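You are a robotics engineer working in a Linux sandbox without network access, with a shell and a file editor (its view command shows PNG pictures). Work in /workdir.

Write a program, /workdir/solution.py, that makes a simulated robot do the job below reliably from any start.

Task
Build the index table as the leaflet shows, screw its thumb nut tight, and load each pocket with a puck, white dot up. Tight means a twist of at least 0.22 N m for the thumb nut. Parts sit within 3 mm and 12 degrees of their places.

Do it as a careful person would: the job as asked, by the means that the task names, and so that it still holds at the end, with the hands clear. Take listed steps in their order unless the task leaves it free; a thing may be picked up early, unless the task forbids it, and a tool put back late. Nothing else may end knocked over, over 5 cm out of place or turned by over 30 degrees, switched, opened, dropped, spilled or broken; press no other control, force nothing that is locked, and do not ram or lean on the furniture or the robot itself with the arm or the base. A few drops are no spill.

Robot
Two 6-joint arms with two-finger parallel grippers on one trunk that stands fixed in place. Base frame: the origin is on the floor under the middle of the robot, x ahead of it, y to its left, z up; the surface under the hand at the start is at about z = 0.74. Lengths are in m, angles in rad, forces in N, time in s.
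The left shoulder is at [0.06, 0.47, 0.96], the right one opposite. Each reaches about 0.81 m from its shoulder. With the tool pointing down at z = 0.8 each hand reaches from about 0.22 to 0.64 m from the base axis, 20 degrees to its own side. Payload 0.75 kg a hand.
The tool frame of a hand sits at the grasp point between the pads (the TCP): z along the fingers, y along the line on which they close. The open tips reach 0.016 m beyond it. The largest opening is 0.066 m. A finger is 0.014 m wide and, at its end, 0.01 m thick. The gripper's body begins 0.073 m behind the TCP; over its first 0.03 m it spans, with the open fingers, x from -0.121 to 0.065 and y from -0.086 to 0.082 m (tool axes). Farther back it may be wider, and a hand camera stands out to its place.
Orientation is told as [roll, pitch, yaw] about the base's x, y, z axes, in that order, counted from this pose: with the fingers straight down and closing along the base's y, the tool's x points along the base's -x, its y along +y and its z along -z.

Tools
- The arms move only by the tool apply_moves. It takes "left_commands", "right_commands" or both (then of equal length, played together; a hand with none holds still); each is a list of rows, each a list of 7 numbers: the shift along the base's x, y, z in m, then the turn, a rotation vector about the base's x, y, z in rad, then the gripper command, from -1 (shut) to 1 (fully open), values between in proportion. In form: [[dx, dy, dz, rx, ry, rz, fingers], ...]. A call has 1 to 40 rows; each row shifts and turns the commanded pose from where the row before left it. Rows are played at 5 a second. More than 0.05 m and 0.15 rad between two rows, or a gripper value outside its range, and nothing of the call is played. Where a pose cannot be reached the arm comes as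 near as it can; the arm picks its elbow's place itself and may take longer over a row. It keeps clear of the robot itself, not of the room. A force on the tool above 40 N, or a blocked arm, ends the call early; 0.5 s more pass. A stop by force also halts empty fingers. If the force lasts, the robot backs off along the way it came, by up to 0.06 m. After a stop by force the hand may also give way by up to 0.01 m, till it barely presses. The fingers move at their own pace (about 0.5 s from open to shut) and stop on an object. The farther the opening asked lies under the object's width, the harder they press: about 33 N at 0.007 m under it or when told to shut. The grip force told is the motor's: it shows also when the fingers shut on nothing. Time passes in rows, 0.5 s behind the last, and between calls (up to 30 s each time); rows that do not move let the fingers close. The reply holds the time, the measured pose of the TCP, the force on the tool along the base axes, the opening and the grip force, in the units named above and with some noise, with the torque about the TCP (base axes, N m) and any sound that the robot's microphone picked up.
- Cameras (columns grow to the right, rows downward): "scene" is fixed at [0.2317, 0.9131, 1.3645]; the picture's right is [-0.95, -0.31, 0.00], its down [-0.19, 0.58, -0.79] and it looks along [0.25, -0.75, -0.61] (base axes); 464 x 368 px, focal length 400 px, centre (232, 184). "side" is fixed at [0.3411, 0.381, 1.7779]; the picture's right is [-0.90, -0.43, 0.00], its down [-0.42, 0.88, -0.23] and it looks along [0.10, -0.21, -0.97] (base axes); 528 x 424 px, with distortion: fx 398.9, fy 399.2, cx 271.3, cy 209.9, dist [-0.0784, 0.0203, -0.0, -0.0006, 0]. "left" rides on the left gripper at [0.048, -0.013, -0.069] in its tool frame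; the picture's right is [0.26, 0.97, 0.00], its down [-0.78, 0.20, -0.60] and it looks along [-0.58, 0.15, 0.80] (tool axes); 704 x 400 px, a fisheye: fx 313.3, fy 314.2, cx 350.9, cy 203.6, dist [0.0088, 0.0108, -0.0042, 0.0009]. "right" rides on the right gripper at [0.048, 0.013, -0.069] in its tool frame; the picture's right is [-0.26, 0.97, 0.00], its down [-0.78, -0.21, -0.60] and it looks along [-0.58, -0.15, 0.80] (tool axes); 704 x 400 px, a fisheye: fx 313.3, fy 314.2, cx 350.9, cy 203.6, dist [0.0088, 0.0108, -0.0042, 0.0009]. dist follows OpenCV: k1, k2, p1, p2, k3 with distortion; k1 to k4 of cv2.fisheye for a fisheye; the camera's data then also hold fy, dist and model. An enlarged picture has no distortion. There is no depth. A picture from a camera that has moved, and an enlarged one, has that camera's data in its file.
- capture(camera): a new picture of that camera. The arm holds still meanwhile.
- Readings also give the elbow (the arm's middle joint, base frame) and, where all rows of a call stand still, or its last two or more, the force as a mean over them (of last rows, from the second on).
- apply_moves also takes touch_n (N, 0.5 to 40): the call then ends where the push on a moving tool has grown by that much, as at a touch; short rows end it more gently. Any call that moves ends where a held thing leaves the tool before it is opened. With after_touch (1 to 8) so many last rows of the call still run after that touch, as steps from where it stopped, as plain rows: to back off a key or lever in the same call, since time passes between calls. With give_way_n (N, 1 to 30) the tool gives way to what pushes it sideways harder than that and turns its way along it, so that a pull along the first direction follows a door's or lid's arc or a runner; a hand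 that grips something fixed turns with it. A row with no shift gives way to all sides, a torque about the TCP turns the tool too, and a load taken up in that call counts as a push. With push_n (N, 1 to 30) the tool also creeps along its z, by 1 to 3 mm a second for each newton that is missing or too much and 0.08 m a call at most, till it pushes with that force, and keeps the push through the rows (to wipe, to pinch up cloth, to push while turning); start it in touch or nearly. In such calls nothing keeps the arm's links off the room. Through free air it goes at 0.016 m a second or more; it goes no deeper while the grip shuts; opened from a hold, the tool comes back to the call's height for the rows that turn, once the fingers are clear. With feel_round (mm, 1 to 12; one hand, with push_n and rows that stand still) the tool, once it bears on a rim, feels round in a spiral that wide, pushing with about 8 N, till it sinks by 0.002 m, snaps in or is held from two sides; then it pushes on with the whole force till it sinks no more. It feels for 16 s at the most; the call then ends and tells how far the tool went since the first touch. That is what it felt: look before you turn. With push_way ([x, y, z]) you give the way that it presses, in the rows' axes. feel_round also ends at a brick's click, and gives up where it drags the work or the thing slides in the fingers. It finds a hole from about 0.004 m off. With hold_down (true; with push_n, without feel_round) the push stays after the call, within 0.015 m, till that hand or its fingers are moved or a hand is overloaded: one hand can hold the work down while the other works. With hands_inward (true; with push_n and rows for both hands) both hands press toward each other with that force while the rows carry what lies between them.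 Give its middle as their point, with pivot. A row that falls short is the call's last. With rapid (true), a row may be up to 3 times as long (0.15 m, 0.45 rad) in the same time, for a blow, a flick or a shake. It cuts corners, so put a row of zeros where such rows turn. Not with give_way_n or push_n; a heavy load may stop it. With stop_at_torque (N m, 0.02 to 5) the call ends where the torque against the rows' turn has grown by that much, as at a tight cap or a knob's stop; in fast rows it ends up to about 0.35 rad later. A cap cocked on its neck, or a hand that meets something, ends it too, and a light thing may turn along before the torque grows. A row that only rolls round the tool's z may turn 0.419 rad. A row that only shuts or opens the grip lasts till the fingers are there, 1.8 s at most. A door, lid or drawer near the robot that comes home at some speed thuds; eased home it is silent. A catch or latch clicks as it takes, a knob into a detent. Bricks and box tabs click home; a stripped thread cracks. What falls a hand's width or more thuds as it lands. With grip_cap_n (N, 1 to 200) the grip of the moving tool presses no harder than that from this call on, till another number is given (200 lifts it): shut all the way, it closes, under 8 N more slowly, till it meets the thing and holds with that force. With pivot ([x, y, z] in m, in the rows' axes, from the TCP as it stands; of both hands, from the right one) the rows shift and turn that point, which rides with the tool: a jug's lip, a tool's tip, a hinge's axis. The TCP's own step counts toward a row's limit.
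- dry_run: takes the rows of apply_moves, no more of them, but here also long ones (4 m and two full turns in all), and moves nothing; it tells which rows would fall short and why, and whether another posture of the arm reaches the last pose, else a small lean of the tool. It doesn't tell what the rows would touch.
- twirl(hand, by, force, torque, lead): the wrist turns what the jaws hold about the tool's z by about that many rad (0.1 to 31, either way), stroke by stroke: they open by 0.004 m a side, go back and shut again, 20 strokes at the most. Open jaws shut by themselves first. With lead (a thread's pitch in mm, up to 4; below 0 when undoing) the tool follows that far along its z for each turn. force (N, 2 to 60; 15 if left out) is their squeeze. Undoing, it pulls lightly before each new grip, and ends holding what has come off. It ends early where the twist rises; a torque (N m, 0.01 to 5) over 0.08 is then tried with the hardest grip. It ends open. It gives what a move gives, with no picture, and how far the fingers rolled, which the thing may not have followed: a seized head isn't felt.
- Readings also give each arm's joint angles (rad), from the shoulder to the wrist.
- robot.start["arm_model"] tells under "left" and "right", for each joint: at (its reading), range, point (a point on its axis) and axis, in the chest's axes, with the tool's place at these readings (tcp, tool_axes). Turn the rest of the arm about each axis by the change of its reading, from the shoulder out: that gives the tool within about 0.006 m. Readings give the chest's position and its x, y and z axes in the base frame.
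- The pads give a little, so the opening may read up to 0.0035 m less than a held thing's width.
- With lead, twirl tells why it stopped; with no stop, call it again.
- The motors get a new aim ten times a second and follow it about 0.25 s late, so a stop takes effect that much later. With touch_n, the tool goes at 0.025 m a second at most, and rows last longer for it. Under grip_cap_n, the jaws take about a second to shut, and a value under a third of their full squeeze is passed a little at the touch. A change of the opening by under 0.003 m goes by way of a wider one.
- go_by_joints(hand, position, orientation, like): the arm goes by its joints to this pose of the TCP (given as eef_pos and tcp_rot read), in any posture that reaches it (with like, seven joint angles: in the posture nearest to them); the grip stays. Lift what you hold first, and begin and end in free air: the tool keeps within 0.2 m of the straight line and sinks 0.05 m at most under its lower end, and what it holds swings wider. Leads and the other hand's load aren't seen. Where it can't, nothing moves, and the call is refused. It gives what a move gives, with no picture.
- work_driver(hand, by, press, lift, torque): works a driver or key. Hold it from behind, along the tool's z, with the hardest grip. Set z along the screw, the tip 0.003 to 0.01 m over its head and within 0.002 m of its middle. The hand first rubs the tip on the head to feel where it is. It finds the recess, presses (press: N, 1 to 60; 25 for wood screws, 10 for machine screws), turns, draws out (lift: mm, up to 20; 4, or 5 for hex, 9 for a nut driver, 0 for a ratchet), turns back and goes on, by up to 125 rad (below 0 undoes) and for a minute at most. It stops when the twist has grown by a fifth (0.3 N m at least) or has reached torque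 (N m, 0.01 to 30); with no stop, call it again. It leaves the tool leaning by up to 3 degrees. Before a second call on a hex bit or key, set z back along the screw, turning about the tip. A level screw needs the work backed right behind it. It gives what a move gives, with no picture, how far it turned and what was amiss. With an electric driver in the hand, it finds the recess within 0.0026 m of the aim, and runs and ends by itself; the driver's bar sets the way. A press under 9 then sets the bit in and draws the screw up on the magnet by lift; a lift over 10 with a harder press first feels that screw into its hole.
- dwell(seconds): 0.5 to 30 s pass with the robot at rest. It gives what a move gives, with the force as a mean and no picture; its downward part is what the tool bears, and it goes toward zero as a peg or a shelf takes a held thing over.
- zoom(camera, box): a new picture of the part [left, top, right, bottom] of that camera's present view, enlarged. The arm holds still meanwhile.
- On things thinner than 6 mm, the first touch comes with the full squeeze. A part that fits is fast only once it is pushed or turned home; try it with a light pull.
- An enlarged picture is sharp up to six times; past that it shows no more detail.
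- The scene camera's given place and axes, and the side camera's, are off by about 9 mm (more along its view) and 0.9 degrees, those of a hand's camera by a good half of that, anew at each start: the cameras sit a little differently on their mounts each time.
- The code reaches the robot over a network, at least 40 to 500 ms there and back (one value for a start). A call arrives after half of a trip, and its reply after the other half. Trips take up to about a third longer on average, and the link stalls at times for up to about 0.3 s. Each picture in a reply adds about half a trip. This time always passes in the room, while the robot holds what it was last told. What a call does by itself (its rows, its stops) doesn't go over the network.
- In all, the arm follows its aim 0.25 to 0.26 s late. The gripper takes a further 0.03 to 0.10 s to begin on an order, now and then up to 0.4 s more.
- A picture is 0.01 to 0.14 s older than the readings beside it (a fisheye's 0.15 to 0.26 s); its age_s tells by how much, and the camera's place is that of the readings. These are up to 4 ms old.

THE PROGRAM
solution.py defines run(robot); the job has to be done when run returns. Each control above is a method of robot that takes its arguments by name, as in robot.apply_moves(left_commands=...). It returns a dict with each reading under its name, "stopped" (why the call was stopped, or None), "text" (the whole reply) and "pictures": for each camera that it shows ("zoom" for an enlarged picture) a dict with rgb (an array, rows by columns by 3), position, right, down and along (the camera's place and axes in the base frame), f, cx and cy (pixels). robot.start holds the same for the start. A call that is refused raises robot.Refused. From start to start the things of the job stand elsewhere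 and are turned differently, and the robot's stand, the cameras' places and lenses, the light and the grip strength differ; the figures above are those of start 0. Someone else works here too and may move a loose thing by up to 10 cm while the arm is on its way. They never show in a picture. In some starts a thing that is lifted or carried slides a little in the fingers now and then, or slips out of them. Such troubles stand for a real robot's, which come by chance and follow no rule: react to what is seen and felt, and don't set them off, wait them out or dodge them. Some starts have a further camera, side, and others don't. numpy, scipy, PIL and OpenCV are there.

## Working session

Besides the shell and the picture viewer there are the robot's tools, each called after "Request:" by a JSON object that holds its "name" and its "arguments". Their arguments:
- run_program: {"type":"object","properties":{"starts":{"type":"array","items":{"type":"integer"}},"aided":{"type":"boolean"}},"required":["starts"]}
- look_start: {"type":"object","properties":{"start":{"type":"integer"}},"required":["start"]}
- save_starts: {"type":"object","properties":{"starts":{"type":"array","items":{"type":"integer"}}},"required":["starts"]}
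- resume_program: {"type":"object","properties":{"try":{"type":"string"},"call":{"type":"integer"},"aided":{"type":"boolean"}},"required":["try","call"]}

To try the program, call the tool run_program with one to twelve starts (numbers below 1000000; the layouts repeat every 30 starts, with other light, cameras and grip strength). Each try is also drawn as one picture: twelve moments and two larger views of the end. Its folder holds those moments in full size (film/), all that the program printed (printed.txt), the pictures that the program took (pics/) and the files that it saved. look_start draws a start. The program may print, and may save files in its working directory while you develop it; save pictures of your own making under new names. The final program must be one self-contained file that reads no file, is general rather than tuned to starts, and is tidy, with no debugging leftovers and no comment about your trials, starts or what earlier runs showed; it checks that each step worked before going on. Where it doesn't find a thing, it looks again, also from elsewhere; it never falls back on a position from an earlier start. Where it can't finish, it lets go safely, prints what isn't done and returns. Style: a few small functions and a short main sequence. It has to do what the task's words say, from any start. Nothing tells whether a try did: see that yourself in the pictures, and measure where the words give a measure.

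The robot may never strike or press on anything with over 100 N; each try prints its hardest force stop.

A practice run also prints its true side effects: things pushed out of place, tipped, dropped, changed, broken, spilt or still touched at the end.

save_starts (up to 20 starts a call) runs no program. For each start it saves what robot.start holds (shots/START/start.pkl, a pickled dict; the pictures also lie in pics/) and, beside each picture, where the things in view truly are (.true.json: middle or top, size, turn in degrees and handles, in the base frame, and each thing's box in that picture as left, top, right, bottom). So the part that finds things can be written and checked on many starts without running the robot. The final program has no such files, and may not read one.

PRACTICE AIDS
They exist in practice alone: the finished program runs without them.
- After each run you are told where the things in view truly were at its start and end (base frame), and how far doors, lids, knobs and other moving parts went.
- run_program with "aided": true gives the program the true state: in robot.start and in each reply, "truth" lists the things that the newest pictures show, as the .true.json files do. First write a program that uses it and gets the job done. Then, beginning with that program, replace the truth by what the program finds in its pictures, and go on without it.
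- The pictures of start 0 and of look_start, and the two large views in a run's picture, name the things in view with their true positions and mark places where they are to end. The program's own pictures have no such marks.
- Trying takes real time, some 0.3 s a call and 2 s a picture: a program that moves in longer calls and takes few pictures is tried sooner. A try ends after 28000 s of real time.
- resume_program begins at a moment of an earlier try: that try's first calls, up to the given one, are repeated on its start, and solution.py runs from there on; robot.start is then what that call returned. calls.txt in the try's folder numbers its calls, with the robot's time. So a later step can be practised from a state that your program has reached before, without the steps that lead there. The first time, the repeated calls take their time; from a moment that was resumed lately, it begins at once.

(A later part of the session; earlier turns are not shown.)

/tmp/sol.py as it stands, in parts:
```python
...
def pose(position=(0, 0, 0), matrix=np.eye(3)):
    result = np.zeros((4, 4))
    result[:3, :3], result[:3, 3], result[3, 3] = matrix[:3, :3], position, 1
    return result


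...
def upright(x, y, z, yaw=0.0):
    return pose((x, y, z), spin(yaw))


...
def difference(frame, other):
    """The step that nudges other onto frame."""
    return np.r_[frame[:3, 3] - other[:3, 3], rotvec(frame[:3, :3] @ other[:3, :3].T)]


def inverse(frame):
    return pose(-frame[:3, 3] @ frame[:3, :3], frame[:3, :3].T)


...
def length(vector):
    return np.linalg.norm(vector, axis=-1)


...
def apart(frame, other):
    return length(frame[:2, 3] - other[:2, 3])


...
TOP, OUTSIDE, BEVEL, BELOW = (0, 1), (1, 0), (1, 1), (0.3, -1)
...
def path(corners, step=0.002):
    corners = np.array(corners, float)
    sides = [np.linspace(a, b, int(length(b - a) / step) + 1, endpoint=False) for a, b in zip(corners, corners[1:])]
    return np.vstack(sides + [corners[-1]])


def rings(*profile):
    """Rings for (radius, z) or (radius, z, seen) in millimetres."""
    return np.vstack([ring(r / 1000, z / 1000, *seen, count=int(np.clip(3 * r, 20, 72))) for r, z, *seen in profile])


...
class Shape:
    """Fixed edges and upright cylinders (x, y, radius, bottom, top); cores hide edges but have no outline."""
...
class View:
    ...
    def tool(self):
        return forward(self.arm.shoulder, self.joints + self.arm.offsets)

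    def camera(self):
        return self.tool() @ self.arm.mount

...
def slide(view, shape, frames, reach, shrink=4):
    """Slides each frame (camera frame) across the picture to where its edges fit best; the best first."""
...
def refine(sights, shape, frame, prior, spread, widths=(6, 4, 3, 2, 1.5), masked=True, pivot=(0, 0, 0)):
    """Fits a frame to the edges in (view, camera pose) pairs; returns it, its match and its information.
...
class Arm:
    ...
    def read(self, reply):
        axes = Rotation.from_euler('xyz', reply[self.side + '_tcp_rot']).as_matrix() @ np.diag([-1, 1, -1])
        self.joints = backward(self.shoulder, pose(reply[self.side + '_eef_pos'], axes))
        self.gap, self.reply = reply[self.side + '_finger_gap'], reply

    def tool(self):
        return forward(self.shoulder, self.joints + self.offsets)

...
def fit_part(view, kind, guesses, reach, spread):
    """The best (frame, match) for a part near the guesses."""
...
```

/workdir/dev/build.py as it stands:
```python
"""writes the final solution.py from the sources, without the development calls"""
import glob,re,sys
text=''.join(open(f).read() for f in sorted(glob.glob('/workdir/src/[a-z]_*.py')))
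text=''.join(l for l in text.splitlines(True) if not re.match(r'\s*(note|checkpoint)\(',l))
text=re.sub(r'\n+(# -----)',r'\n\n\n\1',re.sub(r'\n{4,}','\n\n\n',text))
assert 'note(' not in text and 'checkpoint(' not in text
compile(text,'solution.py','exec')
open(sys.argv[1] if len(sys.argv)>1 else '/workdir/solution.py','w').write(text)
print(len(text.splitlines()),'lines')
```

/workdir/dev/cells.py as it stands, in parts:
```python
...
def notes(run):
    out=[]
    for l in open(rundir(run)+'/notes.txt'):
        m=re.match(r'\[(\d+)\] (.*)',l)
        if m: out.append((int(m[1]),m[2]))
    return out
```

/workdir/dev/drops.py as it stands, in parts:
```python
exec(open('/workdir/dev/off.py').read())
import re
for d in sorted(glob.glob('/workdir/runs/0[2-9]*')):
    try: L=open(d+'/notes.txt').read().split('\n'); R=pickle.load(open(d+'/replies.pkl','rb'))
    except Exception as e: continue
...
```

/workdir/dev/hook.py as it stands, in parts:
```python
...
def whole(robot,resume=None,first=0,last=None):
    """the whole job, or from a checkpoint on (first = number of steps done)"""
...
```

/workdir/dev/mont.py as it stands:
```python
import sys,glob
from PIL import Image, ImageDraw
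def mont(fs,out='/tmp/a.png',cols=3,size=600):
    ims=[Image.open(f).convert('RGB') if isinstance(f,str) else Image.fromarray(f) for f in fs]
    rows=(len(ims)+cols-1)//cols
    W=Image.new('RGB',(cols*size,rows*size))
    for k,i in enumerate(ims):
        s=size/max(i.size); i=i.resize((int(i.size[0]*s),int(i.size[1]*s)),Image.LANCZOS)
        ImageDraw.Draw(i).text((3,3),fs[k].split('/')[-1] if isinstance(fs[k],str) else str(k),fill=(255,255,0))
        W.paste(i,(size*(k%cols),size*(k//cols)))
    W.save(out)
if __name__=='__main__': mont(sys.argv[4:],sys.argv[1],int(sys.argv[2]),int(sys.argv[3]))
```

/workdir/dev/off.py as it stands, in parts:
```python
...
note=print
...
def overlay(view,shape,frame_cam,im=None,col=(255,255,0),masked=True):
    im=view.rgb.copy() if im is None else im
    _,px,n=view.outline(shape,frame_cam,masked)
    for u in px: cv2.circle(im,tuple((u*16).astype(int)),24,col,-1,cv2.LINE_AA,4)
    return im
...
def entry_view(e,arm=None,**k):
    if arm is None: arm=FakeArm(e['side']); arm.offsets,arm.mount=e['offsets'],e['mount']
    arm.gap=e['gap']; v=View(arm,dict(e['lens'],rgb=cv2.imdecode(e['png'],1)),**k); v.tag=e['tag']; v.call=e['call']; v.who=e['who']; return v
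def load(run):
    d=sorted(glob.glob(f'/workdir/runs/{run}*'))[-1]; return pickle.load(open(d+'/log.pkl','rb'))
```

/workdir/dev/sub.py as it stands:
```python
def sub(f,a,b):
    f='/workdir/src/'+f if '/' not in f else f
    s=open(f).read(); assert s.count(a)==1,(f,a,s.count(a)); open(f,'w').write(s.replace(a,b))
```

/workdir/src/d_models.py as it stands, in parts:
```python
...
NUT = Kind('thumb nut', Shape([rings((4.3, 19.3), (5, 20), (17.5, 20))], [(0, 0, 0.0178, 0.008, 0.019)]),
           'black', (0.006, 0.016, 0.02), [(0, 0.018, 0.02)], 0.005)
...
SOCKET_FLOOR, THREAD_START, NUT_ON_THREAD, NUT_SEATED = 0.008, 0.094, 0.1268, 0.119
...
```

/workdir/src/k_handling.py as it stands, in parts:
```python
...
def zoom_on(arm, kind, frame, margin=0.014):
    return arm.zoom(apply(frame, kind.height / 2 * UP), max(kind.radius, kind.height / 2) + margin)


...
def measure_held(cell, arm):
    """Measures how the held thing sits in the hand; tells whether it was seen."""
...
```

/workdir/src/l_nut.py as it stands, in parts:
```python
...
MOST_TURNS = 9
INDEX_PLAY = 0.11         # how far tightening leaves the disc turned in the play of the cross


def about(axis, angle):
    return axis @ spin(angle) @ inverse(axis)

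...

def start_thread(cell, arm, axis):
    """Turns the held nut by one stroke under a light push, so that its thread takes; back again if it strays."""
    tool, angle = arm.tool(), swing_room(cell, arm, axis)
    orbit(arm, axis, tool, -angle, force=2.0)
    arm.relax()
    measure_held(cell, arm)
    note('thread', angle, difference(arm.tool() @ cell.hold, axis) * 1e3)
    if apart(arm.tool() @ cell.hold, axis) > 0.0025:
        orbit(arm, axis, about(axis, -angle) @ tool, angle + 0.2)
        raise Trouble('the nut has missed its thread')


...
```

```bash
cd /workdir; cat > dev/thread.py <<'EOF'
exec(open('/workdir/dev/off.py').read())
import re
GAP=NUT_ON_THREAD-NUT_SEATED
UNDER=Shape([rings((16.5,-7.8),(17,-8.3,BEVEL),(17,-15.3,OUTSIDE),(18.1,-15.8))],[(0,0,.017,-.0158,-.0083)],[(0,0,.0185,0.007,.02),(0,0,.009,0,.007)])
ims=[]
for d in sorted(glob.glob('/workdir/runs/0[23]*_start*/notes.txt')):
    run=d.split('/')[-2]; th=[(int(m[1]),float(m[2]),np.array(m[3].split(),float)) for m in re.finditer(r'\[(\d+)\] thread (\S+) \[(.*)\]',open(d).read())]
    if not th: continue
    L,S=pickle.load(open(d.replace('notes.txt','log.pkl'),'rb'))
    for c,ang,e in th:
        i=[k for k,l in enumerate(L) if l['call']==c][0]; v=entry_view(L[i]); hold=L[i+1]['hold']
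        nut=v.tool()@hold; prior=upright(*nut[:3,3]); cam=v.camera()
        starts=[cam@f for f in slide(v,UNDER,[inverse(cam)@prior],.006)]+[prior]
        fits=[refine([(v,cam)],UNDER,s,prior,[.003,.003,.001,.01,.01,.01],(10,6,4,3,2,1.5)) for s in starts]
        f,m,_=max(fits,key=lambda f:f[1]); dd=(nut[:3,3]-f[:3,3])*1e3
        print(run,c,'%.1f'%ang,'arm %.1f %.1f %.1f (%.1f)'%(*e[:3],length(e[:2])),'| seen %.1f %.1f %.1f (%.1f) match %.2f'%(*dd,length(dd[:2]),m),'<<<'*int(length(e[:2])>2.5))
        if length(e[:2])>2.5 or length(dd[:2])>1.5:
            im=(255*(v.rgb/255.)**.75).astype(np.uint8); overlay(v,UNDER,inverse(cam)@f,im,(0,255,0)); cv2.putText(im,f'{run}:{c}',(20,30),0,.8,(255,255,0),2); ims.append(im)
mont(ims[:9],cols=3,size=560)
EOF
python3 dev/thread.py
```

```text
024_start6 329 5.7 arm -0.0 0.1 -1.3 (0.1) | seen 0.8 -0.4 -0.6 (0.9) match 0.74 
025_start1 400 2.4 arm -1.4 -0.1 0.0 (1.4) | seen 0.5 0.2 -1.2 (0.5) match 0.77 
025_start2 393 2.2 arm -1.6 0.2 -0.3 (1.6) | seen 0.4 1.0 -0.9 (1.1) match 0.76 
025_start4 428 5.7 arm 0.2 0.1 -1.1 (0.2) | seen 0.9 0.0 -1.1 (0.9) match 0.73 
025_start7 280 3.5 arm -0.3 -0.3 -0.7 (0.4) | seen -0.1 0.5 -1.1 (0.5) match 0.69 
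027_start10 360 5.6 arm 0.0 0.5 -0.8 (0.5) | seen 0.8 -0.4 -0.6 (0.9) match 0.90 
027_start12 405 5.7 arm -0.8 0.6 -0.7 (1.0) | seen 1.1 -0.2 -0.9 (1.1) match 0.72 
027_start13 408 5.7 arm 1.4 -0.6 -0.7 (1.5) | seen 0.7 -0.8 -0.1 (1.1) match 0.74 
027_start15 406 5.7 arm 2.2 -0.5 0.6 (2.3) | seen 2.2 -0.8 0.9 (2.3) match 0.81 
027_start16 378 2.0 arm -0.6 0.3 -0.5 (0.7) | seen -0.2 0.5 -0.9 (0.6) match 0.89 
027_start17 334 1.6 arm -1.3 -0.3 -0.1 (1.3) | seen -1.0 -0.1 -0.7 (1.0) match 0.76 
027_start18 440 5.8 arm -0.7 2.5 0.0 (2.6) | seen 0.9 0.0 -0.2 (0.9) match 0.86 <<<
027_start18 487 5.2 arm 0.3 1.4 -0.6 (1.4) | seen 0.9 -0.5 -0.7 (1.0) match 0.79 
033_start31 442 2.3 arm -1.4 0.5 -0.5 (1.5) | seen -0.1 0.6 -1.0 (0.7) match 0.84 
033_start32 363 2.1 arm -0.6 0.7 -0.2 (0.9) | seen 0.3 -0.0 -0.6 (0.3) match 0.79 
033_start33 383 4.1 arm 0.3 -0.5 -0.3 (0.6) | seen 0.8 0.2 -0.7 (0.9) match 0.84 
033_start34 355 5.7 arm 0.9 1.5 -0.7 (1.7) | seen 1.0 -0.2 -0.4 (1.0) match 0.78 
033_start36 388 5.7 arm -0.5 0.4 -0.9 (0.6) | seen 0.7 -0.2 -2.1 (0.8) match 0.72 
033_start37 377 3.7 arm -0.8 0.4 -0.2 (0.9) | seen 0.3 0.2 -0.7 (0.3) match 0.78 
033_start38 421 5.6 arm 1.0 0.0 -0.9 (1.0) | seen 1.1 -0.5 -0.6 (1.2) match 0.83 
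033_start39 337 5.7 arm -0.7 0.1 -0.9 (0.7) | seen 0.7 -0.5 -1.5 (0.9) match 0.70 
033_start41 424 5.7 arm -2.9 2.2 0.2 (3.6) | seen 0.2 -0.3 -0.8 (0.4) match 0.68 <<<
033_start41 468 5.2 arm 0.6 -0.7 -0.7 (0.9) | seen 0.2 -0.4 -0.5 (0.5) match 0.69 
033_start44 473 5.7 arm -0.8 1.4 -0.7 (1.6) | seen 1.2 0.3 -0.5 (1.2) match 0.76 
033_start49 412 5.7 arm -1.2 -0.0 -0.0 (1.2) | seen 0.4 -0.6 -0.1 (0.7) match 0.74 
033_start65 646 2.3 arm -3.2 0.4 -0.8 (3.2) | seen -0.3 1.0 -0.9 (1.0) match 0.81 <<<
033_start65 674 1.6 arm -2.2 1.3 -0.8 (2.6) | seen -0.5 0.5 -0.6 (0.7) match 0.87 <<<
033_start65 705 1.2 arm -0.8 1.5 -1.1 (1.7) | seen -0.2 0.7 -0.7 (0.7) match 0.86 
034_start40 383 5.6 arm -0.3 0.2 -1.0 (0.4) | seen 1.0 0.1 -1.0 (1.0) match 0.83 
034_start42 446 5.7 arm -0.4 0.6 -1.3 (0.7) | seen 0.4 0.1 -0.0 (0.4) match 0.71 
034_start43 471 5.7 arm 1.2 -0.3 -0.4 (1.2) | seen 1.3 -0.5 -0.4 (1.4) match 0.84 
034_start45 366 5.7 arm 1.2 0.1 -0.5 (1.2) | seen 1.0 -0.2 -0.1 (1.1) match 0.84 
034_start46 430 2.0 arm 0.6 -0.9 0.1 (1.1) | seen 0.2 0.4 -1.2 (0.5) match 0.75 
034_start47 367 1.6 arm 1.6 0.1 -0.8 (1.6) | seen -0.3 -0.6 -1.3 (0.7) match 0.62 
034_start48 410 5.7 arm 1.0 0.7 -0.3 (1.2) | seen 1.0 0.3 -0.4 (1.0) match 0.81 
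034_start60 407 3.5 arm 0.2 -0.4 -1.1 (0.4) | seen -0.0 0.6 -1.4 (0.6) match 0.69 
034_start71 422 5.7 arm -0.3 0.6 -0.2 (0.7) | seen 0.6 -0.0 -1.0 (0.6) match 0.85 
034_start74 419 5.7 arm -0.5 1.2 -0.5 (1.3) | seen 0.6 0.1 -0.4 (0.6) match 0.71 
034_start79 384 5.7 arm 0.1 0.2 -0.4 (0.2) | seen 0.9 -0.6 -0.5 (1.1) match 0.83 
034_start95 703 2.3 arm -0.6 0.3 -0.3 (0.7) | seen -0.0 -0.2 -1.1 (0.2) match 0.92 
035_start45 374 5.7 arm 0.1 0.6 -0.7 (0.6) | seen 0.8 -0.7 -0.5 (1.0) match 0.73 
035_start46 409 2.0 arm -1.2 -1.8 -0.0 (2.2) | seen -0.4 0.0 -1.8 (0.4) match 0.61 
035_start61 579 2.3 arm -0.4 0.9 0.2 (1.0) | seen 0.2 0.2 -0.8 (0.3) match 0.85 
035_start62 343 2.1 arm -0.7 -0.2 -0.3 (0.7) | seen 0.5 0.4 -0.9 (0.6) match 0.67 
035_start63 414 4.1 arm 1.1 0.6 -0.9 (1.3) | seen 0.7 0.2 -1.3 (0.7) match 0.80 
035_start64 337 5.7 arm 0.3 2.0 -0.9 (2.0) | seen 1.1 -0.0 -0.7 (1.1) match 0.88 
035_start66 299 5.7 arm 0.3 0.6 -1.3 (0.7) | seen 0.5 -0.3 -0.7 (0.6) match 0.82 
035_start67 424 3.8 arm 0.2 -1.0 -0.1 (1.0) | seen 0.5 0.0 -0.7 (0.5) match 0.75 
035_start68 463 5.6 arm 0.1 0.5 -0.8 (0.5) | seen 0.3 -0.5 -0.7 (0.6) match 0.78 
035_start69 448 5.7 arm -2.6 1.0 -0.8 (2.8) | seen 0.5 -0.3 -1.3 (0.6) match 0.73 <<<
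035_start69 487 5.2 arm 1.0 -0.3 -0.8 (1.0) | seen 1.1 0.0 -0.1 (1.1) match 0.80 
035_start71 434 5.7 arm -0.6 1.2 -0.7 (1.3) | seen 0.9 -0.5 -1.1 (1.0) match 0.84 
035_start74 432 5.7 arm 0.6 0.4 -1.0 (0.7) | seen 0.4 -0.2 -0.6 (0.4) match 0.83 
036_start61 458 2.4 arm -2.2 -1.1 -0.1 (2.5) | seen -0.2 0.7 -1.2 (0.7) match 0.74 
036_start69 361 5.7 arm 0.1 0.4 -1.2 (0.4) | seen 0.5 -0.1 -1.0 (0.5) match 0.69 
036_start70 556 5.6 arm -1.8 1.6 -1.2 (2.4) | seen 0.8 -0.3 -0.9 (0.9) match 0.79 
036_start72 479 5.7 arm -1.1 0.7 -1.2 (1.3) | seen 1.1 -0.3 -0.8 (1.1) match 0.78 
036_start73 401 5.7 arm -1.0 1.3 -0.8 (1.6) | seen 0.5 -0.8 -0.9 (0.9) match 0.85 
036_start74 475 5.7 arm 1.1 0.1 -0.8 (1.1) | seen 0.1 -0.1 -0.6 (0.2) match 0.82 
036_start75 407 5.7 arm -1.0 0.6 -0.9 (1.2) | seen 0.8 -0.5 -0.6 (1.0) match 0.70 
036_start76 364 2.0 arm -0.2 3.6 0.1 (3.6) | seen -0.2 1.0 -0.6 (1.0) match 0.81 <<<
036_start76 397 1.5 arm -0.1 1.3 -0.3 (1.3) | seen -0.2 0.5 -1.0 (0.5) match 0.81 
036_start77 370 1.6 arm -1.1 -0.7 -0.0 (1.3) | seen -0.2 -0.1 -0.7 (0.2) match 0.55 
036_start78 397 5.7 arm 0.5 0.9 -0.8 (1.0) | seen 1.1 -0.3 -0.8 (1.2) match 0.71 
036_start90 379 3.5 arm 1.4 0.3 -0.9 (1.4) | seen -0.0 0.9 -1.0 (0.9) match 0.87 
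036_start91 472 2.3 arm -1.4 1.0 -0.3 (1.7) | seen 0.6 0.4 -0.5 (0.7) match 0.75 
```

View /tmp/a.png

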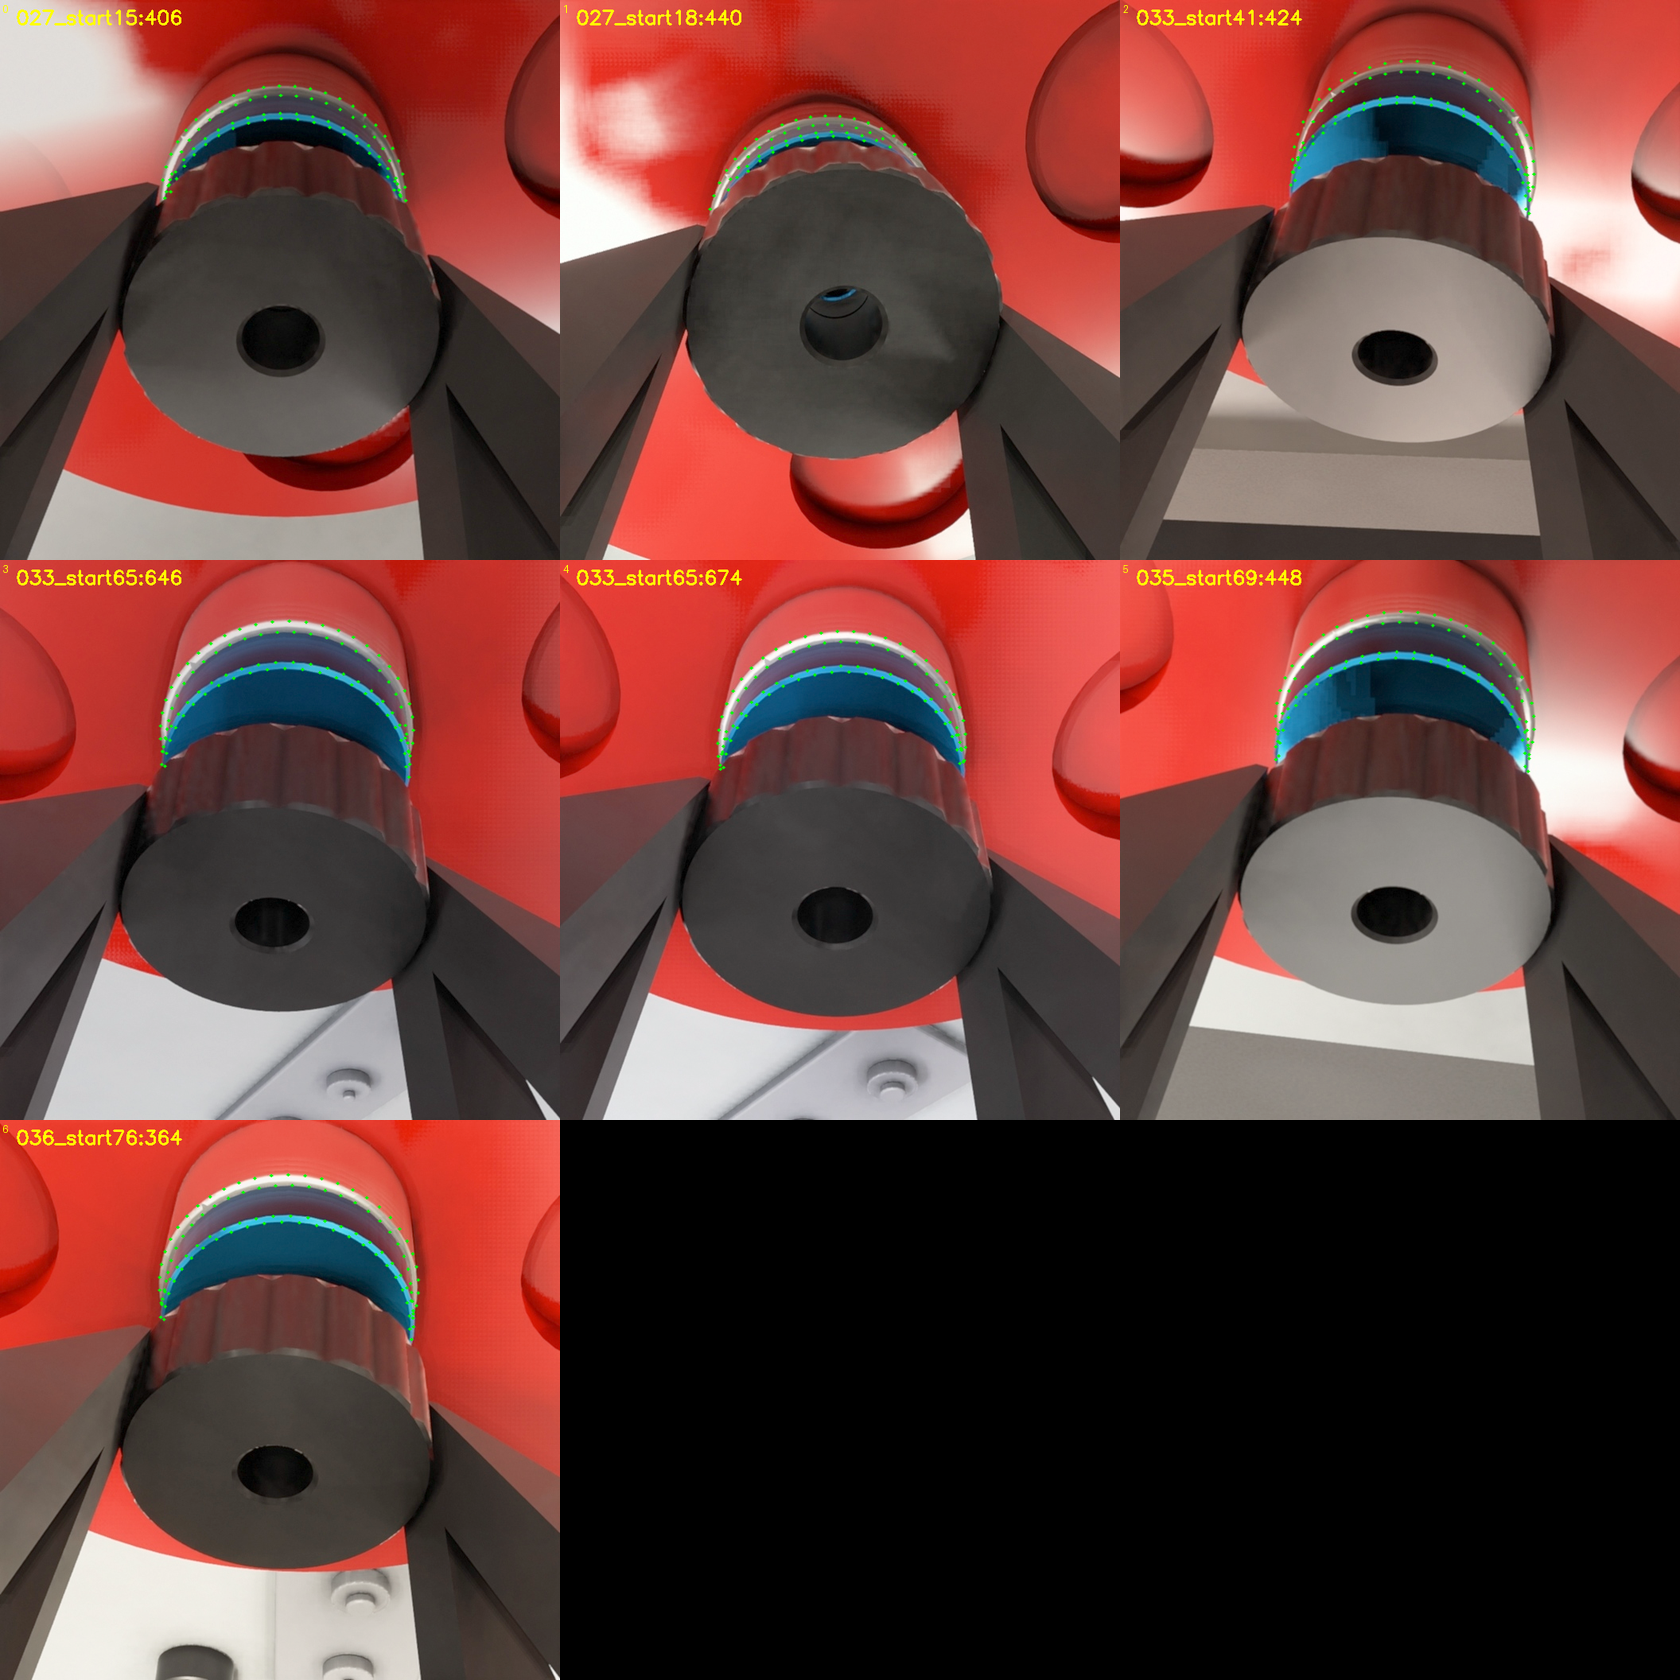

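```bash
cd /workdir; grep -B6 -A8 "\[406\] thread" runs/027_start15/notes.txt | cut -c1-150; python3 - <<'EOF'
import sys; sys.path.insert(0,'dev')
from sub import sub
sub('l_nut.py','''INDEX_PLAY = 0.11         # how far tightening leaves the disc turned in the play of the cross
''','''INDEX_PLAY = 0.11         # how far tightening leaves the disc turned in the play of the cross
UNDER_NUT = replace(NUT, name='washer under the nut', colour=None,
                    shape=Shape([rings((16.5, -6.8), (17, -7.3, BEVEL), (17, -14.3, OUTSIDE), (18.1, -14.8))],
                                [(0, 0, 0.017, -0.0148, -0.0073)], [(0, 0, 0.0185, 0.007, 0.02)]))
''')
sub('l_nut.py','''def start_thread(''','''def off_centre(cell, arm, axis):
    """How far the held nut is beside the washer's middle, as seen; beside the axis if the washer is not seen."""
    measure_held(cell, arm)
    nut = upright(*(arm.tool() @ cell.hold)[:3, 3])
    washer, match = fit_part(zoom_on(arm, NUT, nut), UNDER_NUT, [nut], 0.006, [0.003, 0.003, 0.001, 0.01, 0.01, 0.01])
    note('thread', round(match, 2), difference(nut, axis) * 1e3, difference(nut, washer) * 1e3)
    return apart(nut, washer if match > 0.45 else axis)


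def start_thread(''')
sub('l_nut.py','''    measure_held(cell, arm)
    note('thread', angle, difference(arm.tool() @ cell.hold, axis) * 1e3)
    if apart(arm.tool() @ cell.hold, axis) > 0.0025:
''','''    if off_centre(cell, arm, axis) > 0.002:
''')
EOF
cat > dev/thread2.py <<'EOF'
exec(open('/workdir/dev/off.py').read())
import re
out=[]; ok=[]
for d in sorted(glob.glob('/workdir/runs/0[23]*_start*/notes.txt')):
    run=d.split('/')[-2]; th=[int(m[1]) for m in re.finditer(r'\[(\d+)\] thread ',open(d).read())]
    if not th: continue
    L,S=pickle.load(open(d.replace('notes.txt','log.pkl'),'rb'))
    for c in th:
        i=[k for k,l in enumerate(L) if l['call']==c][0]; v=entry_view(L[i]); hold=L[i+1]['hold']
        nut=upright(*(v.tool()@hold)[:3,3]); sp=[0.003, 0.003, 0.001, 0.01, 0.01, 0.01]
        f,m=fit_part(v,UNDER_NUT,[nut],.006,sp); out.append('%.1f/%.2f'%(1e3*apart(nut,f),m))
        for a in (0,1.6,3.1,4.7):
            g,m2=fit_part(v,UNDER_NUT,[pose((.004*np.cos(a),.004*np.sin(a),0))@nut],.006,sp); ok.append((apart(g,f)<.001,m2>.45))
print(' '.join(out)); print(np.mean(ok,0))
EOF
python3 dev/thread2.py
```

```text
[390] held thumb nut [0.80 0.80 0.80 0.80] [0.4 -0.1 -0.0 1.2 6.7 -0.0] gap 0.0338
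[395] held thumb nut [0.85 0.85 0.85 0.85] [-0.1 -0.2 0.3 -2.3 3.5 -0.0] gap 0.0338
[399]   lined up [-0.1 -0.5 0.0 -1.5 1.5 -0.4] 2.0
[400]   dip 0.0065 [-0.6 0.3 0.3 0.9 1.2 -4.4] [-7.70 5.40 0.60]
[401]   sink 1.5 [1.0 -0.3 0.2 0.6 -2.4 -4.5] [-5.40 4.00 1.60]
[406] held thumb nut [0.68 0.68 0.68 0.69] [-1.2 -0.1 1.3 12.7 15.2 -0.0] gap 0.034
[406] thread 5.7 [2.2 -0.5 0.6 -23.5 -6.0 572.3]
[410] measure thumb nut 0.87 [1.0 0.2 -0.7 -9.1 5.1 -0.0]
[410] stroke plan left 0.47 0.0
[414] measure thumb nut 0.85 [0.4 0.0 0.1 -1.9 0.3 0.2]
[418] pick thumb nut [-0.5 0.4 0.7 -2.8 -5.0 -0.3]
[429] stroke 5.71 [0.00 0.13 0.10 0.09 0.15 0.10 0.14 0.12 0.12 0.07 0.13] 0.0341 [1.0 -0.5 -1.0 1.1 0.2 4.4]
[448] stroke 5.71 [0.07 0.13 0.10 0.10 0.06 0.11 0.10 0.13 0.13 0.10 0.12 0.13] 0.0346 [0.3 -0.6 -1.2 -2.1 -1.2 11.9]
[466] stroke 5.71 [0.12 0.13 0.14 0.09 0.12 0.13 0.12 0.10 0.11 0.10 0.09 0.12] 0.0346 [-1.2 1.7 -0.6 5.7 6.9 5.5]
[482] stroke 5.71 [0.09 0.12 0.13 0.11 0.07 0.11 0.15 0.12 0.12 0.09 0.12 0.15] 0.0347 [0.4 -0.6 -1.1 -0.1 -1.4 15.8]
0.8/0.74 0.5/0.77 1.0/0.77 0.8/0.73 0.5/0.69 0.8/0.90 1.0/0.72 1.0/0.75 2.2/0.81 0.5/0.89 1.0/0.75 1.4/0.59 0.9/0.80 0.6/0.84 0.3/0.79 0.8/0.83 0.8/0.78 0.5/0.72 0.2/0.78 1.1/0.83 0.8/0.71 0.3/0.67 0.5/0.70 1.1/0.76 0.6/0.74 0.9/0.79 0.7/0.88 0.6/0.87 0.9/0.83 0.4/0.70 1.3/0.83 1.0/0.84 0.4/0.76 0.6/0.63 0.9/0.80 0.4/0.70 0.5/0.86 0.6/0.71 1.1/0.83 0.3/0.92 0.9/0.73 0.4/0.62 0.2/0.85 0.5/0.68 0.6/0.81 1.0/0.89 0.6/0.82 0.4/0.74 0.6/0.79 0.5/0.73 1.0/0.81 0.9/0.84 0.3/0.84 0.6/0.74 0.5/0.69 0.7/0.80 1.0/0.78 0.8/0.84 0.1/0.83 0.8/0.72 1.0/0.82 0.5/0.82 0.6/0.67 1.0/0.71 0.8/0.88 0.6/0.75
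[0.9962 1.    ]
```

```bash
cd /workdir; sed -i 's/if off_centre(cell, arm, axis) > 0.002:/if off_centre(cell, arm, axis) > 0.0025:/' src/l_nut.py; grep checkpoint runs/036_start76/notes.txt | cut -c1-60; C=$(grep "checkpoint clamp washer" runs/036_start76/notes.txt | sed 's/\[\([0-9]*\)\].*/\1/'); cat > solution.py <<EOF
exec(open('/workdir/dev/hook.py').read())
def run(robot): whole(robot,('036_start76',$C),7,8)
EOF
cat solution.py
```

```text
[85] == checkpoint surveyed real 602 s cpu 97 s sim 219 s
[85] == checkpoint room real 681 s cpu 112 s sim 219 s
[127] == checkpoint ball bearing real 778 s cpu 120 s sim 32
[147] == checkpoint spindle real 820 s cpu 125 s sim 372 s
[192] == checkpoint drive crank real 947 s cpu 140 s sim 464
[224] == checkpoint geneva cross real 1021 s cpu 147 s sim 5
[259] == checkpoint spacer sleeve real 1102 s cpu 154 s sim 
[290] == checkpoint index disc real 1176 s cpu 160 s sim 654
[318] == checkpoint clamp washer real 1232 s cpu 165 s sim 7
[595] == checkpoint thumb nut real 2038 s cpu 193 s sim 1300
[624] == checkpoint work puck real 2084 s cpu 199 s sim 1350
[655] == checkpoint work puck real 2134 s cpu 204 s sim 1408
[705] == checkpoint work puck real 2219 s cpu 215 s sim 1550
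[756] == checkpoint work puck real 2306 s cpu 231 s sim 1669
[760] == checkpoint end real 2311 s cpu 231 s sim 1682 s
exec(open('/workdir/dev/hook.py').read())
def run(robot): whole(robot,('036_start76',318),7,8)
```

Request:
{"name": "resume_program", "arguments": {"try": "036_start76", "call": 318}}

```text
start 76: the program ran to its end; ended at 3332 s after 1179 calls; force stops 2, the hardest at 40 N; side effects: none; picture: runs/038_start76/film.png
truly, at the start (base frame, m): ball bearing middle [0.616, -0.067, 0.745], turned 129.0 degrees; spindle middle [0.53, -0.285, 0.803], turned -91.0 degrees; geneva cross middle [0.428, -0.101, 0.751], turned 115.0 degrees; drive crank middle [0.643, -0.259, 0.753], turned -83.0 degrees; spacer sleeve middle [0.305, -0.112, 0.748], turned -50.0 degrees; index disc middle [0.548, 0.331, 0.754], turned 176.0 degrees; clamp washer middle [0.336, 0.006, 0.744], turned 150.0 degrees; work puck middle [0.386, 0.073, 0.749], turned 127.0 degrees; work puck middle [0.491, 0.189, 0.749], turned -105.0 degrees; work puck middle [0.264, 0.079, 0.749], turned -109.0 degrees; work puck middle [0.456, -0.234, 0.749], turned -168.0 degrees; thumb nut middle [0.357, -0.241, 0.75], turned 167.0 degrees; peg board middle [0.531, -0.217, 0.754], turned -91.0 degrees
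truly, at the end (base frame, m): ball bearing middle [0.505, 0.065, 0.775], turned 71.0 degrees; spindle middle [0.319, 0.0, 0.79], turned 23.0 degrees; geneva cross middle [0.404, -0.194, 0.751], turned 114.0 degrees; drive crank middle [0.643, -0.259, 0.753], turned -83.0 degrees; spacer sleeve middle [0.31, 0.004, 0.774], turned 62.0 degrees; index disc middle [0.321, -0.001, 0.794], turned -158.0 degrees; clamp washer middle [0.339, -0.01, 0.826], turned 168.0 degrees; work puck middle [0.386, 0.073, 0.749], turned 127.0 degrees; work puck middle [0.491, 0.189, 0.749], turned -105.0 degrees; work puck middle [0.264, 0.079, 0.749], turned -109.0 degrees; work puck middle [0.456, -0.234, 0.749], turned -168.0 degrees; thumb nut middle [0.345, -0.014, 0.838], turned 164.0 degrees
```

```bash
cd /workdir; python3 dev/build.py; grep -v -E "\]   (dip|rub|lined)|\] (held|inspect)" runs/038_start76/notes.txt | cut -c1-150 | head -90
```

```text
2060 lines
[318] == checkpoint surveyed real 387 s cpu 1 s sim 0 s
[318] == checkpoint room real 387 s cpu 1 s sim 0 s
[318] plan thumb nut right cost 0.02 4.7 lean 0.0 [0.2922 -0.0123 0.7400]
[322] measure thumb nut 0.82 [0.5 -1.1 -0.5 -6.9 -4.5 1.0]
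[325] pick thumb nut [-0.3 0.9 0.7 4.8 0.3 -0.5]
[327] lifted 0.0316 -2.6
[331]   sink 1.5 [0.3 -1.3 -0.0 -4.0 2.8 5.5] [-1.50 -2.50 0.10]
[335] measure thumb nut 0.59 [-0.1 -0.8 -0.1 -12.5 -15.2 0.2]
[335] plan thumb nut left cost 2.88 2.88 lean 0.3 [0.5073 0.0650 0.8668]
[339] measure thumb nut 0.78 [0.5 2.0 0.7 0.5 3.4 0.0]
[343] pick thumb nut [0.4 -0.3 1.0 -2.4 1.1 4.0]
[345] lifted 0.0344 -1.2
[354]   sink 1.5 [-1.5 0.1 1.2 0.4 4.8 -2.6] [-5.00 4.80 0.50]
[355]   sink 3 [-1.3 -0.5 1.3 -1.2 2.6 -3.2] [-7.00 7.00 2.10]
[357]   sink 4.5 [-0.9 -1.6 1.1 -2.5 -2.6 -0.8] [1.80 -1.20 7.50]
[363] thread 0.66 [-3.9 3.2 1.7 -0.0 -0.0 -1573.4] [-4.4 -1.0 2.7 17.3 -0.2 0.0]
the nut has missed its thread
[368]   sink 1.5 [1.0 -5.0 0.0 -6.5 -8.2 -8.4] [-1.20 0.90 6.20]
[373] measure thumb nut 0.74 [1.5 -6.4 1.3 12.0 13.1 0.1]
[373] plan thumb nut left cost 3.55 3.55 lean 0.3 [0.5073 0.0650 0.8668]
[376] measure thumb nut 0.75 [0.5 -0.1 -0.3 12.1 11.1 -0.1]
[378] pick thumb nut [0.2 0.2 0.3 -0.5 -0.7 5.4]
[380] lifted 0.0306 -1.9
[393]   sink 1.5 [0.1 1.7 0.6 2.1 -0.7 3.9] [-0.40 1.70 0.90]
[399] thread 0.67 [1.1 4.4 0.1 0.0 0.0 -1047.4] [0.5 1.4 1.4 16.1 -5.2 0.0]
[403] measure thumb nut 0.74 [0.1 4.9 0.5 -19.0 -0.5 -0.0]
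[406] measure thumb nut 0.83 [-0.7 -1.1 0.1 -31.7 13.7 0.1]
[406] stroke plan left 2.25 0.2
[409] measure thumb nut 0.82 [0.1 -0.3 0.0 -6.5 2.0 0.6]
[416] pick thumb nut [0.4 0.1 0.0 -5.0 2.3 -0.6]
[421] stroke 1.91 [0.00 0.08 0.10 0.04 0.03] 0.0341 [2.7 2.1 0.2 -0.7 -11.5 -2.3]
[429] stroke 1.81 [0.00 0.08 0.10 0.04 0.03 0.09 0.05 0.06 0.09] 0.0346 [2.6 2.5 -0.8 0.1 -7.2 0.1]
[438] stroke 1.81 [0.08 0.10 0.04 0.03 0.09 0.05 0.06 0.09 0.20 0.15 0.10 0.08] 0.0348 [3.4 1.1 -0.6 -1.4 -10.1 3.8]
[450] stroke 1.91 [0.09 0.05 0.06 0.09 0.20 0.15 0.10 0.08 0.05 0.06 0.08 0.06] 0.0347 [1.5 2.8 0.2 6.4 -5.9 -4.7]
[463] stroke 1.91 [0.20 0.15 0.10 0.08 0.05 0.06 0.08 0.06 0.08 0.14 0.08 0.08] 0.0349 [3.5 1.5 -0.5 -5.9 -15.8 12.4]
[474] stroke 1.91 [0.05 0.06 0.08 0.06 0.08 0.14 0.08 0.08 0.16 0.11 0.07 0.07] 0.034 [3.1 2.4 0.1 1.8 -13.1 5.8]
[486] stroke 1.91 [0.08 0.14 0.08 0.08 0.16 0.11 0.07 0.07 0.09 0.08 0.03 0.07] 0.0349 [3.1 2.9 0.1 7.9 -7.3 4.9]
[496] stroke 1.91 [0.16 0.11 0.07 0.07 0.09 0.08 0.03 0.07 0.15 0.09 0.11 0.09] 0.0347 [4.0 2.0 0.2 4.3 -10.4 6.7]
[511] stroke 1.91 [0.09 0.08 0.03 0.07 0.15 0.09 0.11 0.09 0.12 0.07 0.06 0.05] 0.034 [1.8 2.3 -0.5 0.3 -9.9 4.8]
[521] stroke 1.91 [0.15 0.09 0.11 0.09 0.12 0.07 0.06 0.05 0.13 0.11 0.05 0.08] 0.0351 [3.5 2.5 -0.6 3.1 -11.3 4.5]
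[531] stroke 1.91 [0.12 0.07 0.06 0.05 0.13 0.11 0.05 0.08 0.15 0.09 0.07 0.07] 0.0347 [3.3 2.1 -0.2 0.7 -12.8 10.1]
[539] stroke 1.91 [0.13 0.11 0.05 0.08 0.15 0.09 0.07 0.07 0.10 0.12 0.04 0.08] 0.0342 [4.2 2.5 -0.5 -2.9 -16.2 8.6]
[550] stroke 1.91 [0.15 0.09 0.07 0.07 0.10 0.12 0.04 0.08 0.15 0.11 0.06 0.06] 0.0347 [1.7 2.2 0.2 1.7 -9.0 -2.2]
[564] stroke 1.91 [0.10 0.12 0.04 0.08 0.15 0.11 0.06 0.06 0.06 0.08 0.07 0.07] 0.0348 [2.6 2.1 -0.6 0.4 -9.9 0.3]
[575] stroke 1.91 [0.15 0.11 0.06 0.06 0.06 0.08 0.07 0.07 0.13 0.08 0.05 0.04] 0.0346 [4.3 1.1 -0.7 -2.9 -12.0 -3.0]
[588] stroke 1.91 [0.06 0.08 0.07 0.07 0.13 0.08 0.05 0.04 0.06 0.07 0.07 0.07] 0.0352 [2.9 1.9 -0.5 -1.7 -9.6 4.2]
[598] stroke 1.91 [0.13 0.08 0.05 0.04 0.06 0.07 0.07 0.07 0.08 0.10 0.06 0.03] 0.0352 [2.6 1.8 -0.6 7.9 -7.2 3.9]
[607] stroke 1.91 [0.06 0.07 0.07 0.07 0.08 0.10 0.06 0.03 0.10 0.09 0.03 0.09] 0.0339 [3.2 2.2 -0.4 2.0 -12.1 5.6]
[617] stroke 1.91 [0.08 0.10 0.06 0.03 0.10 0.09 0.03 0.09 0.09 0.07 0.11 0.03] 0.0351 [3.4 1.1 -0.5 -1.4 -8.6 2.1]
[628] stroke 1.91 [0.10 0.09 0.03 0.09 0.09 0.07 0.11 0.03 0.11 0.10 0.11 0.07] 0.0348 [2.5 3.0 -0.4 -3.7 -11.1 0.6]
[637] stroke 1.91 [0.09 0.07 0.11 0.03 0.11 0.10 0.11 0.07 0.10 0.07 0.09 0.07] 0.0344 [2.5 0.9 -0.8 2.9 -6.4 2.5]
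[646] stroke 1.91 [0.11 0.10 0.11 0.07 0.10 0.07 0.09 0.07 0.11 0.08 0.07 0.08] 0.0347 [2.5 2.5 -0.4 1.1 -11.1 3.4]
[656] stroke 1.91 [0.10 0.07 0.09 0.07 0.11 0.08 0.07 0.08 0.16 0.09 0.07 0.08] 0.0351 [2.2 2.2 -0.3 2.6 -14.3 2.8]
[666] stroke 1.91 [0.11 0.08 0.07 0.08 0.16 0.09 0.07 0.08 0.11 0.12 0.15 0.12] 0.0342 [3.5 1.8 -0.1 -2.2 -12.4 5.0]
[677] stroke 2.01 [0.16 0.09 0.07 0.08 0.11 0.12 0.15 0.12 0.14 0.08 0.10 0.20] 0.0351 [3.5 1.7 -0.4 3.1 -10.0 0.1]
[691] stroke 1.91 [0.11 0.12 0.15 0.12 0.14 0.08 0.10 0.20 0.19 0.14 0.11 0.14] 0.0353 [3.4 1.2 -0.0 -6.2 -12.6 4.0]
[702] stroke 1.91 [0.14 0.08 0.10 0.20 0.19 0.14 0.11 0.14 0.14 0.10 0.11 0.08] 0.0345 [2.1 2.1 0.2 3.9 -7.5 0.7]
[712] stroke 1.91 [0.19 0.14 0.11 0.14 0.14 0.10 0.11 0.08 0.23 0.16 0.15 0.12] 0.0343 [5.3 2.6 0.1 -4.2 -11.3 12.6]
[725] stroke 2.01 [0.14 0.10 0.11 0.08 0.23 0.16 0.15 0.12 0.19 0.15 0.07 0.07] 0.0347 [4.5 3.6 -0.0 5.1 -9.7 9.6]
[734] stroke 1.91 [0.23 0.16 0.15 0.12 0.19 0.15 0.07 0.07 0.24 0.19 0.16 0.13] 0.0351 [4.3 2.6 -0.1 0.6 -7.0 11.0]
the nut does not get tight
[742] measure thumb nut 0.81 [0.4 3.9 -7.2 -41.9 18.4 0.0]
[742] stroke plan left 3.11 0.2
[745] measure thumb nut 0.83 [-0.1 0.0 -0.4 5.7 -7.1 5.0]
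[747] pick thumb nut [-0.3 -0.0 -0.6 -4.2 -4.4 -2.2]
[751] stroke 1.41 [0.00 0.12 0.09 0.07] 0.0346 [2.1 0.9 0.2 1.9 -9.4 8.6]
[758] stroke 1.41 [0.00 0.12 0.09 0.07 0.12 0.07 0.06] 0.0347 [3.5 1.7 -0.1 -1.1 -4.8 11.9]
[765] stroke 1.41 [0.00 0.12 0.09 0.07 0.12 0.07 0.06 0.15 0.15 0.07] 0.0352 [2.6 0.8 -0.0 -1.6 -6.9 11.2]
[774] stroke 1.41 [0.12 0.09 0.07 0.12 0.07 0.06 0.15 0.15 0.07 0.15 0.16 0.16] 0.0341 [3.6 2.4 -0.3 2.6 -7.5 3.5]
[784] stroke 1.41 [0.12 0.07 0.06 0.15 0.15 0.07 0.15 0.16 0.16 0.06 0.09 0.09] 0.0349 [3.0 1.8 0.2 2.0 -0.4 2.4]
[793] stroke 1.31 [0.15 0.15 0.07 0.15 0.16 0.16 0.06 0.09 0.09 0.10 0.10 0.14] 0.0353 [3.1 1.8 -0.2 0.8 -4.7 3.3]
[804] stroke 1.41 [0.15 0.16 0.16 0.06 0.09 0.09 0.10 0.10 0.14 0.10 0.14 0.13] 0.0346 [3.8 2.2 0.0 -4.4 -6.1 10.5]
[811] stroke 1.41 [0.06 0.09 0.09 0.10 0.10 0.14 0.10 0.14 0.13 0.08 0.11 0.07] 0.0349 [3.8 2.7 -0.3 -4.5 -7.8 6.7]
[820] stroke 1.41 [0.10 0.10 0.14 0.10 0.14 0.13 0.08 0.11 0.07 0.12 0.07 0.07] 0.0349 [2.2 1.1 -0.0 -5.3 -5.7 7.2]
[827] stroke 1.41 [0.10 0.14 0.13 0.08 0.11 0.07 0.12 0.07 0.07 0.11 0.09 0.06] 0.0343 [2.5 1.2 0.3 -4.1 -10.0 5.9]
[836] stroke 1.41 [0.08 0.11 0.07 0.12 0.07 0.07 0.11 0.09 0.06 0.06 0.08 0.05] 0.0344 [2.5 1.6 -0.2 -2.0 -5.5 2.0]
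[845] stroke 1.41 [0.12 0.07 0.07 0.11 0.09 0.06 0.06 0.08 0.05 0.10 0.09 0.08] 0.0353 [2.2 1.1 -0.1 0.7 -6.1 6.2]
[855] stroke 1.41 [0.11 0.09 0.06 0.06 0.08 0.05 0.10 0.09 0.08 0.13 0.15 0.07] 0.0346 [2.3 1.6 0.1 -5.1 -10.1 6.8]
[864] stroke 1.31 [0.06 0.08 0.05 0.10 0.09 0.08 0.13 0.15 0.07 0.03 0.05 0.05] 0.0342 [3.1 1.9 -0.1 -1.9 -11.4 6.4]
[873] stroke 1.31 [0.10 0.09 0.08 0.13 0.15 0.07 0.03 0.05 0.05 0.09 0.10 0.10] 0.0351 [2.9 2.3 -0.4 1.6 -5.8 9.4]
[881] stroke 1.41 [0.13 0.15 0.07 0.03 0.05 0.05 0.09 0.10 0.10 0.07 0.08 0.07] 0.0345 [3.6 0.8 0.1 -5.0 -9.7 4.2]
[891] stroke 1.41 [0.03 0.05 0.05 0.09 0.10 0.10 0.07 0.08 0.07 0.13 0.08 0.11] 0.0352 [2.4 2.4 0.3 4.2 -9.8 4.8]
[901] stroke 1.41 [0.09 0.10 0.10 0.07 0.08 0.07 0.13 0.08 0.11 0.03 0.11 0.09] 0.035 [1.7 1.8 -0.2 -1.2 -0.7 6.2]
[909] stroke 1.31 [0.07 0.08 0.07 0.13 0.08 0.11 0.03 0.11 0.09 0.21 0.11 0.13] 0.0343 [4.1 1.0 0.4 -4.5 -7.2 7.0]
[917] stroke 1.41 [0.13 0.08 0.11 0.03 0.11 0.09 0.21 0.11 0.13 0.12 0.08 0.07] 0.0352 [3.4 2.1 0.3 -2.8 -8.5 6.6]
[925] stroke 1.41 [0.03 0.11 0.09 0.21 0.11 0.13 0.12 0.08 0.07 0.08 0.11 0.07] 0.0344 [1.4 1.3 -0.0 4.3 -3.9 2.6]
[937] stroke 1.31 [0.21 0.11 0.13 0.12 0.08 0.07 0.08 0.11 0.07 0.09 0.11 0.08] 0.0345 [1.7 2.4 -0.6 0.8 -4.9 4.0]
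[944] stroke 1.41 [0.12 0.08 0.07 0.08 0.11 0.07 0.09 0.11 0.08 0.12 0.09 0.08] 0.035 [3.0 1.5 -0.2 2.8 -0.6 7.3]
[953] stroke 1.41 [0.08 0.11 0.07 0.09 0.11 0.08 0.12 0.09 0.08 0.11 0.10 0.16] 0.0343 [3.4 1.3 0.2 0.6 -2.0 3.6]
[960] stroke 1.41 [0.09 0.11 0.08 0.12 0.09 0.08 0.11 0.10 0.16 0.15 0.10 0.09] 0.035 [3.9 0.6 -0.1 -3.2 -1.1 4.6]
```

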